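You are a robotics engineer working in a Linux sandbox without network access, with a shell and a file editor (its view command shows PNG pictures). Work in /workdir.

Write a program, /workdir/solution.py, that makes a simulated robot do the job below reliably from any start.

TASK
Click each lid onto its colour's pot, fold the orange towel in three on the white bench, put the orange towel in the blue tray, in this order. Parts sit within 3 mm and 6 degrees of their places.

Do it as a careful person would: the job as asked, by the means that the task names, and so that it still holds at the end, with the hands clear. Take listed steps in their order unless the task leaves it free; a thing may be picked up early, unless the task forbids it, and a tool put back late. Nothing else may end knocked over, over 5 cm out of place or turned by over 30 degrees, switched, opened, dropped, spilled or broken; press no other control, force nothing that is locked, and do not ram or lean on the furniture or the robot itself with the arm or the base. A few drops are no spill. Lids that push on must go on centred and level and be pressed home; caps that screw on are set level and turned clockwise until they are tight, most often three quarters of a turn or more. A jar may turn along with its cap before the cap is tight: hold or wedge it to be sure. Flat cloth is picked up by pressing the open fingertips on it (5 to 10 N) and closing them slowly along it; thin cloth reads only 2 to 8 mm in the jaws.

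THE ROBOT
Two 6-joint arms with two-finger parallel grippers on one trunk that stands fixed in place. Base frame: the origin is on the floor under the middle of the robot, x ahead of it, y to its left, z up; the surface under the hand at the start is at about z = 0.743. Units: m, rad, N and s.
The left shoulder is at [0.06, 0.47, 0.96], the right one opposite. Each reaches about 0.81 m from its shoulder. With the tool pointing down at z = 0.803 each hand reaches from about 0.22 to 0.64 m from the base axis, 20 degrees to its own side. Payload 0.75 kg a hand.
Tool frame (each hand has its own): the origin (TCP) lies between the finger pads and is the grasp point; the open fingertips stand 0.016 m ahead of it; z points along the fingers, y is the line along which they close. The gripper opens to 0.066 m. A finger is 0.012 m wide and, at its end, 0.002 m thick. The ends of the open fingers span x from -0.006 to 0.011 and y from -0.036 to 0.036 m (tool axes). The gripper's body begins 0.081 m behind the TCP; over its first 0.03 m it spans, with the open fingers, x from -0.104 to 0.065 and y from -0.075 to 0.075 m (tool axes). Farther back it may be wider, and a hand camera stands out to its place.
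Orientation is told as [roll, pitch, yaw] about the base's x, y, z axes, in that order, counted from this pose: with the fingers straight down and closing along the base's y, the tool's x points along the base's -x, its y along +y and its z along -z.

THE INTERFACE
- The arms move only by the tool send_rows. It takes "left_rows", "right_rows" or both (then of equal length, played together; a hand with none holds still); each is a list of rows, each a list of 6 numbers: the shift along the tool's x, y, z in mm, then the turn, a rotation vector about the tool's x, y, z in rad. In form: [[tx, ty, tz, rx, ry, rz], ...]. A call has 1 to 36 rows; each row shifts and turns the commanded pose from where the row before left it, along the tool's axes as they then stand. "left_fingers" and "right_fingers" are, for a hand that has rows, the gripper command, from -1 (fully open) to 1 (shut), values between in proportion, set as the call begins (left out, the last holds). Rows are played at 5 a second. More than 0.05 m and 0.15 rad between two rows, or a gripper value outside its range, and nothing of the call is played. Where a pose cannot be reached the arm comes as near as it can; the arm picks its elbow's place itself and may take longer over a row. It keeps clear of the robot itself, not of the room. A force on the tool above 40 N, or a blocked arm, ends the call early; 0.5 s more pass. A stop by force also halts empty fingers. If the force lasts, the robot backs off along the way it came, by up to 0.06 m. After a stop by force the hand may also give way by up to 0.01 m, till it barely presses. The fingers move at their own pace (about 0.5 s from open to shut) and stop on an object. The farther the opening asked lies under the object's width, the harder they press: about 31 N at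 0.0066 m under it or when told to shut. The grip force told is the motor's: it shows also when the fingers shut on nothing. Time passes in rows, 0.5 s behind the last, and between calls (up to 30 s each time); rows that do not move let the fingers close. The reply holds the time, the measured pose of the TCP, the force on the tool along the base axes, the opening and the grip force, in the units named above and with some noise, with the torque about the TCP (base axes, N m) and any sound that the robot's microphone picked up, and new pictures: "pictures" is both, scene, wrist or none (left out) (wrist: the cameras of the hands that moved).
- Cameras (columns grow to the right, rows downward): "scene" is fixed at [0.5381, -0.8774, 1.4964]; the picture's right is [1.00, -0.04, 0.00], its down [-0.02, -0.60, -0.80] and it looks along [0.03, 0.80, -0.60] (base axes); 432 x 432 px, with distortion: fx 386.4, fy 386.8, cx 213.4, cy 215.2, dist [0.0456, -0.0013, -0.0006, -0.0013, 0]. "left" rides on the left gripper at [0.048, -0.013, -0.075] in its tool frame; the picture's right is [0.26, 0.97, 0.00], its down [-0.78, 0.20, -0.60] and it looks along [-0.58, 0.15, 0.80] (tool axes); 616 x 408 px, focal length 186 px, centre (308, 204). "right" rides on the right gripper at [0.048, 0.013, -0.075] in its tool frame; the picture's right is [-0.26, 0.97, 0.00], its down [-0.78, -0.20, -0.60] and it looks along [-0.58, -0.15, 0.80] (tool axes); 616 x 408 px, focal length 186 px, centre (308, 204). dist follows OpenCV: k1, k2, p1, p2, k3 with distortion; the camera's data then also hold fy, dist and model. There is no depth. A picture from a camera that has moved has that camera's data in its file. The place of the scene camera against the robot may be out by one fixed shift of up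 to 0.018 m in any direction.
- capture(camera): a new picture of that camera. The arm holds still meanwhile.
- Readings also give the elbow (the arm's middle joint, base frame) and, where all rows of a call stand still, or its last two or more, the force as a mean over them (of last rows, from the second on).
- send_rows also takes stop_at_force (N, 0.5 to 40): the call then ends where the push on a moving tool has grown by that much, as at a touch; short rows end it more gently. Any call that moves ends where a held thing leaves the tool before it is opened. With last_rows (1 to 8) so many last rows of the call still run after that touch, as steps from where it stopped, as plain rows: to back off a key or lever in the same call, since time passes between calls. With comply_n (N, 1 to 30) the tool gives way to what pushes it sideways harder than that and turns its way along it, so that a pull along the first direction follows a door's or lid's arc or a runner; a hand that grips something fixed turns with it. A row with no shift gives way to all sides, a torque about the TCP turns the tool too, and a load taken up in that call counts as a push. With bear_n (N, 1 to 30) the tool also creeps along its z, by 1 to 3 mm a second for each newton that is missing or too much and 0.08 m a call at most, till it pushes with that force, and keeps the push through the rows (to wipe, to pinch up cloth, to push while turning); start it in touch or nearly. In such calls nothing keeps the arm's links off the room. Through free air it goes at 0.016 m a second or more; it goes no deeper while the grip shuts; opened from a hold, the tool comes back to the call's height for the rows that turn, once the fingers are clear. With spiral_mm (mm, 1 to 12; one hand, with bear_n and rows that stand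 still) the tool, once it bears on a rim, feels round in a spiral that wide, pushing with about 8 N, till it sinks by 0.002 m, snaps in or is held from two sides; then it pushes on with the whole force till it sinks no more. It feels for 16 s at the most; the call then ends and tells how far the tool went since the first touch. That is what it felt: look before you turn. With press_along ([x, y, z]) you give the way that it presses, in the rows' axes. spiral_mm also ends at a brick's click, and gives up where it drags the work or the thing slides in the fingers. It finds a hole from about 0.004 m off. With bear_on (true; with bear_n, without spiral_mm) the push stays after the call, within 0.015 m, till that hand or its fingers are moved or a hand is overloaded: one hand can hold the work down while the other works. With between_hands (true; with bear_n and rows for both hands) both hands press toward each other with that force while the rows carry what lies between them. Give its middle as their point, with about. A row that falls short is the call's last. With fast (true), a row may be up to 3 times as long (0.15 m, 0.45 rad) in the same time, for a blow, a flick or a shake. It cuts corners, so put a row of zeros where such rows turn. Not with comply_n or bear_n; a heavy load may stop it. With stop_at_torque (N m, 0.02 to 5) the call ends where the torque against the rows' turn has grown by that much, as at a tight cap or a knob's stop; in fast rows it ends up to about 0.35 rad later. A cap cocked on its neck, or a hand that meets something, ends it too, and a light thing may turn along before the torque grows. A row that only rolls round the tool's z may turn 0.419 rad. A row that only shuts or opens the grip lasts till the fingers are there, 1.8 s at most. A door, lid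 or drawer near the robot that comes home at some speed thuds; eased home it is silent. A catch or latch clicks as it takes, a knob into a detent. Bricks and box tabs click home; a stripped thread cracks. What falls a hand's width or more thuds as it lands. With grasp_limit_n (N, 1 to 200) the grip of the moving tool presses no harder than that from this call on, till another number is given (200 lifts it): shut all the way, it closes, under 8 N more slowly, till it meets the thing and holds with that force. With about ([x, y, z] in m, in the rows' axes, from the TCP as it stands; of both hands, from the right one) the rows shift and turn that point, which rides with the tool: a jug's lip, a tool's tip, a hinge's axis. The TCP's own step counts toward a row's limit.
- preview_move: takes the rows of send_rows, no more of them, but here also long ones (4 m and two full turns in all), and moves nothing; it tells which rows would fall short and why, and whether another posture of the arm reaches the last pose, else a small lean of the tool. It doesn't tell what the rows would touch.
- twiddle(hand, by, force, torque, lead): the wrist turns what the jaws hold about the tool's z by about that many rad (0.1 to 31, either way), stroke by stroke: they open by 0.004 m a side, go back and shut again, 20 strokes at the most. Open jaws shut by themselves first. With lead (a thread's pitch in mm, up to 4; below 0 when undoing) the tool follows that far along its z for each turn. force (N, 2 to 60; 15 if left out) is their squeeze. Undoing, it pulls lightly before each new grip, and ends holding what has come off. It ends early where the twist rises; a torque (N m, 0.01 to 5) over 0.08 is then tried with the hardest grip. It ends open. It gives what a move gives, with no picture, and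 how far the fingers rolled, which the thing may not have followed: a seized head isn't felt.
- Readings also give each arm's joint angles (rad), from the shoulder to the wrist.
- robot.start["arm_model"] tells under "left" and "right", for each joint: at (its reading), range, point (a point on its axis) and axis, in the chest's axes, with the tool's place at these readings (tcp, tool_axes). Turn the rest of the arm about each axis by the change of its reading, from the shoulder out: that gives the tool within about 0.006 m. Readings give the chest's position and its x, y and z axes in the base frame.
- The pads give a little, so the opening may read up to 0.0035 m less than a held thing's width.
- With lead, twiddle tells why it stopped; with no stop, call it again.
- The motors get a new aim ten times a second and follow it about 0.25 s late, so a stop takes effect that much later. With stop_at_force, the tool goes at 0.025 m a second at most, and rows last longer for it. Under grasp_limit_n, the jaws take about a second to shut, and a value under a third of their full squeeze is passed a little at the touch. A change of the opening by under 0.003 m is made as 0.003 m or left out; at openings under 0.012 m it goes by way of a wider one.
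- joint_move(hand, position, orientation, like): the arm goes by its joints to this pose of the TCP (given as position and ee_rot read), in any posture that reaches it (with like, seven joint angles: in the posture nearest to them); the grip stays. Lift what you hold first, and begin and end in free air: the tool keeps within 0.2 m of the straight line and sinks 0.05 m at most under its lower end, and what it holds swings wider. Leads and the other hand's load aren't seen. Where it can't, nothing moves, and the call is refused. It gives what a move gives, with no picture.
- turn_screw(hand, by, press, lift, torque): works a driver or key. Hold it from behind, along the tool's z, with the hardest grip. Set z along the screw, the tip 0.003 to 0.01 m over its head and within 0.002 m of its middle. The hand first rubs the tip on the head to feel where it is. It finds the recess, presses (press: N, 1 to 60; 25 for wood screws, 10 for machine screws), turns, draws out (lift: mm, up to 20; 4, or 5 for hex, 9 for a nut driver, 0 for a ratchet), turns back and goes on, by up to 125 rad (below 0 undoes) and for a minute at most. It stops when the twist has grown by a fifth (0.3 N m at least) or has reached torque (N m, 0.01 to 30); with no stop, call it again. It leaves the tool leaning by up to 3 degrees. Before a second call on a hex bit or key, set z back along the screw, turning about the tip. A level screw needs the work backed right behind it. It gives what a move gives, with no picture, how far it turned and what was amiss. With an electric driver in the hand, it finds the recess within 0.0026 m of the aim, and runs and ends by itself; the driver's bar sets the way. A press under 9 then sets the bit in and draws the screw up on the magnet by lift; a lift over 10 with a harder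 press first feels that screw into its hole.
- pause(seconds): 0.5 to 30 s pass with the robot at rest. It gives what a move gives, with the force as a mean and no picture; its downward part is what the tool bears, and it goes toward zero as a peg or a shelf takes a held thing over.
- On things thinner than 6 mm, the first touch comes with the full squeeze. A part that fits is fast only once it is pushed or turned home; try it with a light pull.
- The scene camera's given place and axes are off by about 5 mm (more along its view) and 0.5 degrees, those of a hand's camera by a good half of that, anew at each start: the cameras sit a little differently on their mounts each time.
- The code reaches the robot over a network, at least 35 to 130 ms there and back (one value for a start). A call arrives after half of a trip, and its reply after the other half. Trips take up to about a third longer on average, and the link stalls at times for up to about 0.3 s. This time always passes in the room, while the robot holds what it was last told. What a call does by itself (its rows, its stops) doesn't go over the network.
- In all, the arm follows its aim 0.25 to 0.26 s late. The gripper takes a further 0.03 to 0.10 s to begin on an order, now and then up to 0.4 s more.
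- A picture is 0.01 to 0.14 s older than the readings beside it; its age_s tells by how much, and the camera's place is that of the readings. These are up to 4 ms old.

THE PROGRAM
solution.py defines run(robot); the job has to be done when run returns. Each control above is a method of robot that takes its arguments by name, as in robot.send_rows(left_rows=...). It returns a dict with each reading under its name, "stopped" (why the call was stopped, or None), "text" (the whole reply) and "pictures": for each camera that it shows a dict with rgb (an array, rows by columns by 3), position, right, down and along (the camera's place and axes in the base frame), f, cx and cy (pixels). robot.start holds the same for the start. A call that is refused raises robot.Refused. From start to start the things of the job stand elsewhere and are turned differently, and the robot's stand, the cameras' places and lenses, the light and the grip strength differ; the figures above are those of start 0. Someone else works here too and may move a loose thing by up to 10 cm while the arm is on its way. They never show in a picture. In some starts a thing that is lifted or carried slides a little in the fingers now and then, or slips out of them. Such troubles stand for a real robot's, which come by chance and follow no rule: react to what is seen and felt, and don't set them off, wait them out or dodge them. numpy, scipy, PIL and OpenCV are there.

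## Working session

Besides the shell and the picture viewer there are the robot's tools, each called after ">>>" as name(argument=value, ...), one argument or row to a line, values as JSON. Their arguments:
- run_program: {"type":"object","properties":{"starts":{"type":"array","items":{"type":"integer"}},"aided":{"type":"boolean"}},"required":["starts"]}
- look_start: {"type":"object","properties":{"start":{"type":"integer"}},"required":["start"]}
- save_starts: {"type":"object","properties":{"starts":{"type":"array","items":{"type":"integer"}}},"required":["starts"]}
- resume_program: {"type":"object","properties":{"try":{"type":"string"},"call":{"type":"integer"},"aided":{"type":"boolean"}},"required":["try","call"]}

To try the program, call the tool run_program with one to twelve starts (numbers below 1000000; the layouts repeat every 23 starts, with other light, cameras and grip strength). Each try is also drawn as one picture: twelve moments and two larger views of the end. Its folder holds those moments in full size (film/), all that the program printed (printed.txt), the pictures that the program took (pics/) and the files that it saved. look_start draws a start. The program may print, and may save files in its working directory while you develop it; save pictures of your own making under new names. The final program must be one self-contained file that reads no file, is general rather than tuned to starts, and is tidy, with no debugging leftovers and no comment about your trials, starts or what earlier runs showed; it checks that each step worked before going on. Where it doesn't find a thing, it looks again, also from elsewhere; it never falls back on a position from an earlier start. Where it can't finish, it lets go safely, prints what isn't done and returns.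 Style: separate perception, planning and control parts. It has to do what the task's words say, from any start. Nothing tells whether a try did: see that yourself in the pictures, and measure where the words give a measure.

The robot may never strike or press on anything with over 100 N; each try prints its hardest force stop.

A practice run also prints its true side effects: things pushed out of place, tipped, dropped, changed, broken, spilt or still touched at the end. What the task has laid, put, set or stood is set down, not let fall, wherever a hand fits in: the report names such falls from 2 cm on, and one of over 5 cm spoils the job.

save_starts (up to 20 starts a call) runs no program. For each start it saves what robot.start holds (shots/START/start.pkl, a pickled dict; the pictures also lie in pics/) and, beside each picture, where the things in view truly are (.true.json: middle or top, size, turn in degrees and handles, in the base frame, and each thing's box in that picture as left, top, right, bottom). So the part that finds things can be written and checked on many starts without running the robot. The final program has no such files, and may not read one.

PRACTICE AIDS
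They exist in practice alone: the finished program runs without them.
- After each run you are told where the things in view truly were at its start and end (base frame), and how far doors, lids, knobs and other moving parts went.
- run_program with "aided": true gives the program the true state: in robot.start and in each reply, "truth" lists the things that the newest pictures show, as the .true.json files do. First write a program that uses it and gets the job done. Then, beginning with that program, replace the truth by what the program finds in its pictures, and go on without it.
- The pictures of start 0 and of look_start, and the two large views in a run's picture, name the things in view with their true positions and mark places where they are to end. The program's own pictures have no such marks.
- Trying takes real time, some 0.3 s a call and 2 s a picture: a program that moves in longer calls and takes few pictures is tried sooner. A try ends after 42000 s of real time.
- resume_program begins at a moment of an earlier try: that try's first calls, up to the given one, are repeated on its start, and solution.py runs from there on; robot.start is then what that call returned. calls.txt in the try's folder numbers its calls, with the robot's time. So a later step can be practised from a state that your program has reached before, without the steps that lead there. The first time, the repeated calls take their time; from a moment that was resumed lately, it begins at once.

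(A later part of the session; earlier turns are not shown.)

```bash
cd /workdir; wc -l src/*.py dev/*.py; ls runs | tail -30
```

```text
    25 src/00_head.py
   158 src/10_kinematics.py
   138 src/20_camera.py
   151 src/30_fitting.py
   191 src/40_things.py
    87 src/45_survey.py
    80 src/55_planning.py
    91 src/57_cloth_planning.py
   198 src/60_control.py
    61 src/65_lookout.py
   192 src/70_lids.py
    32 src/75_hands.py
    39 dev/basic.py
    50 dev/blockgeo.py
     8 dev/ed.py
    42 dev/exp1.py
    14 dev/exp2.py
    38 dev/exp3.py
    56 dev/exp4.py
    10 dev/exp5.py
    24 dev/exp6.py
    40 dev/exp7.py
    69 dev/exp8.py
    19 dev/fing.py
    27 dev/fing2.py
    32 dev/fitkin.py
    29 dev/fric.py
    15 dev/hues.py
    31 dev/lib.py
    18 dev/mont.py
    26 dev/montage.py
     7 dev/plot.py
     7 dev/pv.py
    16 dev/stiff.py
     8 dev/t.py
     8 dev/t2.py
    15 dev/t_bench.py
    11 dev/t_bench2.py
    49 dev/t_cal.py
    15 dev/t_cal2.py
    22 dev/t_cal3.py
    28 dev/t_geo.py
    15 dev/t_hook.py
     8 dev/t_spot.py
    12 dev/t_track.py
    18 dev/t_track2.py
    14 dev/t_tray.py
    10 dev/t_tw0.py
    61 dev/trace.py
    12 dev/tv.py
  2327 total
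009_start0
009_start2
010_start0
011_start0
011_start15
011_start4
012_start1
012_start14
012_start3
012_start4
013_start1
013_start10
013_start11
013_start15
013_start16
013_start2
013_start3
013_start4
013_start5
013_start6
013_start8
013_start9
014_start10
014_start12
014_start15
014_start22
014_start4
014_start5
014_start7
014_start8
```

```bash
cd /workdir; cat src/00_head.py src/10_kinematics.py src/60_control.py src/70_lids.py
```

```text
import copy
import itertools
from dataclasses import dataclass
from typing import Callable

import cv2
import numpy as np
from scipy import ndimage
from scipy.linalg import block_diag
from scipy.spatial.transform import Rotation

NOMINAL_BENCH_Z, BENCH_HALF = 0.743, np.array([0.35, 0.6])

HUES = {"red": (-3, 17), "orange": (27, 12), "yellow": (51, 12), "green": (132, 28), "blue": (224, 22),
        "purple": (292, 28)}
LID_COLOURS = ("red", "yellow", "green", "blue", "purple")

LID_RADIUS, LID_HEIGHT = 0.0243, 0.016
POT_RIM_RADIUS, POT_RIM_WIDTH, POT_HEIGHT = 0.02025, 0.002, 0.054
POT_SPOTS = 0.055 * np.array([[0, 0, 0], [1, 1, 0], [-1, 1, 0], [-1, -1, 0], [1, -1, 0]])
SEATED_LID_TOP = 0.057
BLOCK_HALF, BLOCK_THICKNESS = np.array([0.085, 0.085]), 0.0175
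TRAY_HALF, TRAY_HEIGHT, TRAY_FLOOR, TRAY_FOOT_INSET = np.array([0.184, 0.104]), 0.035, 0.004, 0.004


# ======================================================================================
# Geometry and arm kinematics
# ======================================================================================

UP = np.array([0.0, 0.0, 1.0])
FINGERS_DOWN = np.diag([-1.0, 1.0, -1.0])


def unit(v):
    v = np.asarray(v, float)
    return v / np.maximum(np.linalg.norm(v, axis=-1, keepdims=True), 1e-12)


def turn(vector):
    return cv2.Rodrigues(np.asarray(vector, float).reshape(3))[0]


def turn_vector(matrix):
    return Rotation.from_matrix(matrix).as_rotvec()


def turn_y(angle):
    c, s = np.cos(angle), np.sin(angle)
    return np.array([[c, 0, s], [0, 1, 0], [-s, 0, c]])


def turn_z(angle):
    c, s = np.cos(angle), np.sin(angle)
    return np.array([[c, -s, 0], [s, c, 0], [0, 0, 1]])


def turn_between(a, b):
    """The smallest rotation that takes direction a to direction b."""
    a, b = unit(a), unit(b)
    axis = np.cross(a, b)
    return turn(unit(axis) * np.arctan2(np.linalg.norm(axis), a @ b))


def wrap(angle, period=2 * np.pi):
    return (angle + period / 2) % period - period / 2


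def heading(v):
    return float(np.arctan2(v[1], v[0]))


def direction(angle):
    return np.array([np.cos(angle), np.sin(angle)])


def across(v):
    return np.array([-v[1], v[0]])


def at_height(point, z):
    return np.array([point[0], point[1], z], float)


def distance(a, b):
    return float(np.linalg.norm(np.asarray(a) - np.asarray(b)))


@dataclass
class Pose:
    position: np.ndarray
    axes: np.ndarray

    def __iter__(self):
        return iter((self.position, self.axes))

    def place(self, points):
        return self.position + np.asarray(points) @ self.axes.T

    def local(self, points):
        return (np.asarray(points) - self.position) @ self.axes

    def carry(self, inner):
        return Pose(self.place(inner.position), self.axes @ inner.axes)

    def relative(self, other):
        return Pose(self.local(other.position), self.axes.T @ other.axes)

    def shifted(self, shift):
        return Pose(self.position + shift, self.axes)

    def raised(self, height):
        return self.shifted(UP * height)

    def toward(self, other, share):
        return Pose(self.position + share * (other.position - self.position),
                    self.axes @ turn(share * turn_vector(self.axes.T @ other.axes)))


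ORIGIN = Pose(np.zeros(3), np.eye(3))


def span(a, b):
    """The length of the move between two poses; a turn counts as the shift that takes as long."""
    return max(distance(a.position, b.position), 0.333 * np.linalg.norm(turn_vector(a.axes.T @ b.axes)), 1e-6)


class Kinematics:
    """A six-joint arm with a spherical wrist; the left arm mirrors the right one."""

    UPPER_ARM, ELBOW_OFFSET, FOREARM, HAND = 0.3, 0.05955, 0.3, 0.1998
    KINK = np.arctan2(ELBOW_OFFSET, UPPER_ARM)

    def __init__(self, side, model, chest):
        self.side = side
        self.shoulder = np.round(np.array(chest) + model["point"][1], 3)
        self.limits = np.delete(np.array(model["range"]), 2, axis=0)

    def frames(self, q):
        """Joint axes, points on them, and the tool's position and axes."""
        s = -self.side
        upper = turn_z(s * q[0]) @ turn_y(q[1])
        elbow = self.shoulder + upper @ [self.ELBOW_OFFSET, 0, self.UPPER_ARM]
        fore = upper @ turn_y(q[2]) @ turn_z(s * q[3])
        wrist = elbow + fore[:, 2] * self.FOREARM
        tool = fore @ turn_y(q[4]) @ turn_z(s * q[5])
        axes = np.array([s * UP, upper[:, 1], upper[:, 1], s * fore[:, 2], fore[:, 1], s * tool[:, 2]])
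        points = np.array([self.shoulder, self.shoulder, elbow, wrist, wrist, wrist])
        return axes, points, wrist + tool[:, 2] * self.HAND, tool

    def forward(self, q):
        return self.frames(q)[2:]

    def jacobian(self, q):
        axes, points, tcp, _ = self.frames(q)
        return np.vstack([np.cross(axes, tcp - points).T, axes.T])

    def stretch(self, position, axes):
        return distance(position - axes[:, 2] * self.HAND, self.shoulder)

    def inverse(self, position, axes):
        """Joint angles with the elbow up and the wrist bent down."""
        s = -self.side
        w = position - axes[:, 2] * self.HAND - self.shoulder
        a, b = np.hypot(self.UPPER_ARM, self.ELBOW_OFFSET), self.FOREARM
        bend = np.arccos(np.clip((w @ w - a * a - b * b) / (2 * a * b), -1, 1))
        lift = np.arctan2(np.hypot(w[0], w[1]), w[2]) - np.arctan2(b * np.sin(bend), a + b * np.cos(bend))
        hand = (turn_z(heading(w)) @ turn_y(lift + bend)).T @ axes
        return np.array([s * heading(w), lift - self.KINK, bend + self.KINK, s * heading(hand[:, 2]),
                         np.arccos(np.clip(hand[2, 2], -1, 1)), s * np.arctan2(hand[2, 1], -hand[2, 0])])

    def within_reach(self, q):
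        """The nearest joint angles that keep off the joints' ends and leave the elbow bent."""
        low = np.maximum(self.limits[:, 0] + 0.02, [-np.inf, -np.inf, self.KINK + 0.12, -np.inf, -np.inf, -np.inf])
        return np.clip(q, low, self.limits[:, 1] - 0.02)

    def margin(self, position, axes):
        """How far, in rad, the joints stay from their ends at this pose; below 0 it is out of reach."""
        q = self.inverse(position, axes)
        beyond = self.stretch(position, axes) - np.hypot(self.UPPER_ARM, self.ELBOW_OFFSET) - self.FOREARM
        elbow = q[2] - self.KINK - 0.2 - 10 * max(beyond, 0)
        return min(np.min(q - self.limits[:, 0]), np.min(self.limits[:, 1] - q), elbow, q[4] - 0.1)


# ======================================================================================
# Control: the two soft arms
# ======================================================================================

LONGEST_ROW = 0.049
FULL_OPENING = 0.066


class Arm:
    """One arm: its readings, its last goal and command, and what has been learnt about its errors.

    The joints sag and stick, so a command has to lead the goal by an amount that depends on the posture and
    on the way each joint is turning. `offsets` are the true joint angles less the read ones.
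    """

    SAG = np.array([0.0, 0.042, 0.028, 0.06, 0.06, 0.0])
    STICK = np.array([0.003, 0.0, 0.002, 0.002, 0.003, 0.002])
    STICK_UNDER_LOAD = np.array([0.0, 0.03, 0.027, 0.0, 0.0, 0.0])
    STIFFNESS = np.array([200.0, 265.0, 227.0, 25.0, 55.0, 25.0])

    def __init__(self, name, start):
        self.name = name
        self.kinematics = Kinematics(1 if name == "left" else -1, start["arm_model"][name], start["chest position"])
        self.offsets = np.zeros(6)
        self.sense = np.zeros(6)
        self.trim = np.zeros(6)
        self.push = np.zeros(3)
        self.shut, self.load = False, None
        self.read(start)
        self.goal = self.pose
        self.command = Pose(*self.kinematics.forward(self.joints + 0.7 * self.lead(self.joints)))
        self.lens = None

    def read(self, reply):
        axes = Rotation.from_euler("xyz", reply[self.name + "_ee_rot"]).as_matrix() @ FINGERS_DOWN
        self.reading = Pose(np.array(reply[self.name + "_position"]), axes)
        self.joints = self.kinematics.inverse(*self.reading)
        self.force = np.array(reply.get(self.name + "_mean force", reply[self.name + "_force"]))
        self.opening = reply[self.name + "_opening"]

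    @property
    def pose(self):
        """Where the tool truly is, as far as the calibration tells."""
        return Pose(*self.kinematics.forward(self.joints + self.offsets))

    @property
    def tip(self):
        return self.pose.place(FINGERTIP)

    @property
    def holds_lid(self):
        return 0.042 < self.opening < 0.056 and self.shut

    @property
    def holds_cloth(self):
        return self.opening > 0.0006 and self.shut

    def recalibrate(self, offsets):
        joints = self.kinematics.inverse(*self.goal) - self.offsets
        self.offsets = offsets
        self.goal = Pose(*self.kinematics.forward(joints + offsets))

    def lead(self, joints):
        axes, points, tcp, tool = self.kinematics.frames(joints)
        lever = -np.cross(axes, points[3] + tool @ [0.02, 0, 0.07] - points)[:, 2]
        stick = self.sense * (self.STICK + self.STICK_UNDER_LOAD * np.abs(lever))
        press = np.cross(axes, tcp + tool @ FINGERTIP - points) @ self.push / self.STIFFNESS
        return stick - self.SAG * lever + press + self.trim

    def row_to(self, goal):
        """The row that takes the command on to where it holds the tool at the next goal."""
        joints = self.kinematics.inverse(*goal)
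        self.sense = np.clip(self.sense + wrap(joints - self.kinematics.inverse(*self.goal)) / 0.0008, -1, 1)
        wanted = Pose(*self.kinematics.forward(self.kinematics.within_reach(joints - self.offsets + self.lead(joints))))
        command = self.command.toward(wanted, min(1.0, LONGEST_ROW / span(self.command, wanted)))
        step = self.command.relative(command)
        self.goal, self.command = goal, command
        return [float(v) for v in np.r_[1000 * step.position, turn_vector(step.axes)]]

    def resync(self):
        """In free air, after the robot has shifted the command by itself: the command is what holds the arm here."""
        self.goal = self.pose
        self.command = Pose(*self.kinematics.forward(self.joints + self.lead(self.joints)))

    def learn(self):
        """After a move through free air: a part of what each joint fell short is added to its lead."""
        short = wrap(self.kinematics.within_reach(self.kinematics.inverse(*self.goal) - self.offsets) - self.joints)
        if np.abs(short).max() > 0.04:
            self.resync()
        else:
            self.trim = np.clip(0.9 * self.trim + 0.45 * np.clip(short, -0.012, 0.012), -0.015, 0.015)


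class Rig:
    """Moves the arms along paths, works the fingers and takes calibrated pictures."""

    def __init__(self, robot):
        self.robot = robot
        self.left, self.right = Arm("left", robot.start), Arm("right", robot.start)
        self.arms = (self.left, self.right)
        self.survey = Survey()
        for arm in self.arms:
            self.survey.add_arm(arm.name, arm.kinematics)
        self.scene_white = None
        self.clicks = 0

    def other(self, arm):
        return self.right if arm is self.left else self.left

    def move(self, paths, speed=0.19, opening=None, rest=0, free=True, **options):
        """Takes each arm through its poses, all in step and easing in and out. False if it was stopped."""
        goals = timed_goals({arm: [arm.goal] + list(poses) for arm, poses in paths.items()}, speed)
        if opening is not None:
            for arm in paths:
                options[arm.name + "_fingers"], arm.shut = 1 - 2 * opening / FULL_OPENING, opening == 0
        count = len(next(iter(goals.values())))
        for first in range(0, count + rest, 36):
            steps = np.minimum(np.arange(first, min(first + 36, count + rest)), count - 1)
            rows = {arm.name + "_rows": [arm.row_to(poses[k]) for k in steps] for arm, poses in goals.items()}
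            reply = self.robot.send_rows(**rows, **options)
            self.clicks += reply["text"].count("snap")
            for arm in self.arms:
                arm.read(reply)
            if reply["stopped"]:
                for arm in paths:
                    arm.goal, arm.command = arm.pose, arm.reading
                return False
            if "out of reach" in reply["text"]:
                for arm in paths:
                    arm.resync()
                return False
        if free:
            for arm in paths:
                arm.learn()
        return True

    def go(self, arm, *poses, **options):
        return self.move({arm: poses}, **options)

    def settle(self, arm, goal, tolerance=0.0015, tries=4):
        """Goes to a pose in free air and corrects what the joints leave over."""
        for attempt in range(tries):
            if attempt or distance(arm.pose.position, goal.position) < 0.01:
                arm.goal = arm.pose
            self.go(arm, goal)
            if np.linalg.norm((arm.pose.position - goal.position) * [1, 1, 0.4]) < tolerance:
                break

    def grip(self, arms, opening, rest=1, **options):
        return self.move({arm: [arm.goal] for arm in arms}, opening=opening, rest=rest, free=False, **options)

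    def travel(self, goals, height=0.1, **options):
        """Takes hands to their goals by way of a height above the bench that clears all that lies there."""
        floor = self.survey.bench_z + height
        return self.move({arm: swing(arm.kinematics, arm.goal, goal, floor) for arm, goal in goals.items()}, **options)

    def scene_picture(self):
        picture = Picture(self.robot.capture(camera="scene")["pictures"]["scene"], self.scene_white)
        self.scene_white = picture.white if self.scene_white is None else self.scene_white
        told = Pose(picture.position, picture.axes)
        picture.camera = "scene"
        picture.mounting = lambda error: Pose(told.position + error[:3], turn(error[3:]) @ told.axes)
        self.survey.aim(picture)
        return picture

    def hand_picture(self, arm):
        data = self.robot.capture(camera=arm.name)["pictures"][arm.name]
        if arm.lens is None:
            arm.lens = mounted_picture(Picture(data), arm.reading, arm.opening)
        picture, joints = Picture(data, arm.lens.white), arm.joints
        picture.camera = arm.name
        picture.mounting = lambda offsets: Pose(*arm.kinematics.forward(joints + offsets)).carry(arm.lens)
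        self.survey.aim(picture)
        return picture.hiding(finger_mask(picture, arm.pose, arm.opening))

    def sight(self, name, picture, fit):
        """Hands a fit to the survey, and what it teaches about the joints to the arms."""
        if fit:
            self.survey.sight(name, picture, fit, loose=name != "bench")
            for arm in self.arms:
                arm.recalibrate(self.survey[arm.name])
        return fit


def timed_goals(paths, speed):
    """Samples paths with equally many poses at five goals a second, with a gentle start and end."""
    lengths = np.max([[span(a, b) for a, b in zip(poses, poses[1:])] for poses in paths.values()], axis=0)
    marks = np.r_[0, np.cumsum(lengths)]
    for count in itertools.count(1):
        k = np.arange(count)
        steps = np.minimum(np.minimum(0.015 * (k + 1), 0.003 * 2.6 ** np.minimum(k[::-1], 9)), speed / 5)
        if steps.sum() >= marks[-1]:
            break
    where = np.interp(np.cumsum(steps) / steps.sum() * marks[-1], marks, np.arange(len(marks)))
    legs = np.minimum(where.astype(int), len(lengths) - 1)
    return {arm: [poses[k].toward(poses[k + 1], w - k) for k, w in zip(legs, where)] for arm, poses in paths.items()}


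# ======================================================================================
# Control: the lids
# ======================================================================================

class LidJob:
    """Clicks each lid onto the pot of its colour.

    A lid fits more closely than the arm can aim. So it is hooked on: tipped with its near side low, slid
    forward till that side meets the pot, which centres it, and then levelled and pushed down.
    """

    GRIP_HEIGHT = 0.0045
    HOOK = ((-0.005, 0.01, 0.2), (-0.005, -0.0015, 0.2), (0.002, -0.003, 0.15), (0.002, -0.005, 0.0), (0.0, -0.009, 0.0))

    def __init__(self, lookout):
        self.lookout, self.rig, self.survey, self.arm = lookout, lookout.rig, lookout.survey, lookout.rig.left
        self.pots, self.places = {}, {}
        self.on, self.clicked = set(), set()
        self.tilt = 0.0

    def run(self):
        self.find_block()
        for _ in range(4):
            for name in LID_COLOURS:
                if name not in self.clicked:
                    self.cap(name)
        loose = [name for name in LID_COLOURS if name not in self.clicked]
        if loose:
            raise Unfinished("these lids are not clicked on: " + ", ".join(loose))

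    def cap(self, name):
        self.rig.clicks = 0
        if (self.lift_off(name) or self.pick(name)) and not self.put_on(name) and self.arm.holds_lid:
            self.put_back(name)
        for _ in range(2):
            if name in self.on and not self.rig.clicks:
                self.press(name)
        if name in self.on and self.rig.clicks:
            self.clicked.add(name)

    def rim(self, name, block=None):
        return (block or self.survey.pose("block")).place(at_height(POT_SPOTS[self.pots[name]], POT_HEIGHT))

    def note_lids(self, picture):
        """Remembers where the picture shows loose lids."""
        block = self.survey.pose("block") if "block" in self.survey else spot_block(picture, self.survey.bench_z)
        places = {name: spot_lid(picture, self.survey.bench_z, name, block) for name in set(LID_COLOURS) - self.on}
        self.places.update({name: place for name, place in places.items() if place is not None})

    def find_block(self):
        for picture in self.lookout.pictures(self.arm):
            self.note_lids(picture)
            guess = spot_block(picture, self.survey.bench_z)
            if guess and self.identify_block(self.lookout.look_around(self.arm, guess.position, 0.11)):
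                return
        raise Unfinished("the pots were not found")

    def identify_block(self, picture):
        guess = spot_block(picture, self.survey.bench_z)
        pots = guess and assign_pots(picture, guess)
        fit = pots and fit_block(picture, guess, 0.012, {pots[name]: name for name in self.on})
        if fit:
            self.pots = pots
            self.rig.sight("block", picture, fit)
        return bool(fit)

    def track_block(self, picture):
        """The block in a close picture, if it still stands about where it stood."""
        lids = {self.pots[name]: name for name in self.on}
        fit = fit_block(picture, self.survey.pose("block"), 0.01, lids, LEVEL)
        return self.rig.sight("block", picture, fit)

    def find_lid(self, name):
        if name not in self.places:
            for picture in self.lookout.pictures(self.arm):
                self.note_lids(picture)
                if name in self.places:
                    break
        return self.places.pop(name, None)

    def pick(self, name):
        arm = self.arm
        for _ in range(4):
            place = self.find_lid(name)
            if place is None:
                return False
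            self.tilt = plan_tilt(self.survey, arm.kinematics, [place, self.rim(name)], 0.04, 0.1)[1]
            tool = easiest_yaw(self.survey, arm.kinematics, place, self.tilt, 0.04)[1]
            self.rig.travel({arm: tool.shifted(0.04 * UP - 0.025 * tool.axes[:, 2])}, opening=FULL_OPENING)
            picture = self.lookout.look(arm)
            seen = spot_lid(picture, self.survey.bench_z, name, self.survey.pose("block"))
            lid = seen is not None and fit_lid(picture, name, Pose(seen, np.eye(3)), 0.01)
            if seen is not None:
                self.places[name] = seen
            if lid and distance(seen, place) < 0.035 and self.grasp(lid, picture):
                return True
        return False

    def lift_off(self, name):
        """Takes up again a lid that lies on its pot without having clicked."""
        if name not in self.on:
            return False
        self.tilt = plan_tilt(self.survey, self.arm.kinematics, [self.rim(name)], 0.04, 0.1)[1]
        self.hover(name, self.tilt, opening=FULL_OPENING)
        picture = self.lookout.look(self.arm)
        guess = Pose(self.rim(name, self.track_block(picture)) - UP * 0.006, np.eye(3))
        lid = fit_lid(picture, name, guess, 0.012, PERCHED)
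        self.on.discard(name)
        return bool(lid) and distance(lid.position, guess.position) < 0.02 and self.grasp(lid, picture)

    def grasp(self, lid, picture):
        arm = self.arm
        tool = easiest_yaw(self.survey, arm.kinematics, lid.position + UP * self.GRIP_HEIGHT, self.tilt, 0.04,
                           lambda option: 0.6 * cloth_under_fingers(picture, option))[1]
        self.rig.go(arm, tool.raised(0.045), tool.raised(0.018))
        self.rig.settle(arm, tool.raised(0.015), 0.002, 2)
        self.rig.go(arm, tool, free=False)
        self.rig.grip([arm], 0.0)
        arm.load = tool.relative(lid)
        if not arm.holds_lid:
            self.rig.grip([arm], FULL_OPENING)
            self.rig.go(arm, tool.raised(0.05))
        return arm.holds_lid

    def hover(self, name, tilt, **options):
        """Goes to where the camera sees a pot's mouth clear of the fingers; gives the pose for working on it."""
        tool = easiest_yaw(self.survey, self.arm.kinematics, self.rim(name), tilt, 0.04)[1]
        self.rig.travel({self.arm: tool.shifted(tool.axes @ [-0.042, 0, -0.05])}, 0.075, **options)
        return tool

    def put_back(self, name):
        tip = self.places[name] + UP * (self.GRIP_HEIGHT + 0.002)
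        tool = easiest_yaw(self.survey, self.arm.kinematics, tip, self.tilt, 0.04)[1]
        self.rig.travel({self.arm: tool}, 0.085, free=False)
        self.rig.grip([self.arm], FULL_OPENING)

    def put_on(self, name):
        arm = self.arm
        for _ in range(4):
            self.hover(name, self.tilt)
            if not arm.holds_lid:
                return False
            picture = self.rig.hand_picture(arm)
            level = turn_z(heading(np.cross(arm.pose.axes[:, 1], UP)))
            lid = fit_lid(picture, name, Pose(arm.tip - UP * self.GRIP_HEIGHT, level), 0.007, IN_HAND)
            if not lid:
                return False
            grasp = lid.relative(arm.pose)
            block = self.track_block(picture.hiding(lid_mask(picture, lid, 0.002)))
            if not block:
                self.find_block()
            elif self.hook(name, Pose(self.rim(name, block), level), grasp):
                return True
        return False

    def hook(self, name, rim, grasp):
        """Sets the held lid over the rim and lets go of it; False, still holding it, if it doesn't go on."""
        arm = self.arm
        path = [rim.carry(Pose(np.array([ahead, 0, up]), turn_y(-tipped))).carry(grasp) for ahead, up, tipped in self.HOOK]
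        self.rig.go(arm, path[0].raised(0.012))
        self.rig.settle(arm, path[0])
        self.rig.go(arm, *path[1:], speed=0.04, free=False)
        if not self.rig.clicks:
            if not arm.holds_lid or arm.pose.position[2] > path[-1].position[2] + 0.0045:
                return False
            self.rig.go(arm, arm.pose.raised(path[-1].position[2] - arm.pose.position[2] - 0.008), free=False)
        self.on.add(name)
        self.rig.go(arm, arm.pose, free=False)
        self.rig.grip([arm], FULL_OPENING)
        self.rig.go(arm, arm.goal.raised(0.04))
        return True

    def press(self, name):
        """Presses on the lid's middle with the shut fingertips, ever harder, till it clicks."""
        arm = self.arm
        tool = self.hover(name, plan_tilt(self.survey, arm.kinematics, [self.rim(name)], 0.04)[1], opening=0.02)
        block = self.track_block(self.lookout.look(arm))
        if not block:
            return self.find_block()
        top = self.rim(name, block) + UP * (SEATED_LID_TOP - POT_HEIGHT)
        tool = tool.shifted(top - tool.place(FINGERTIP))
        self.rig.settle(arm, tool.raised(0.012), 0.002, 2)
        self.rig.go(arm, tool, free=False)
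        for force in (14, 22, 28, 33, 37, 40):
            if self.rig.clicks or np.linalg.norm(arm.force) > 35:
                break
            arm.push = -UP * force
            self.rig.go(arm, tool.raised(arm.pose.position[2] - tool.position[2] - 0.0005), free=False, rest=1)
        arm.push = np.zeros(3)
        self.rig.go(arm, tool.raised(0.04))
```

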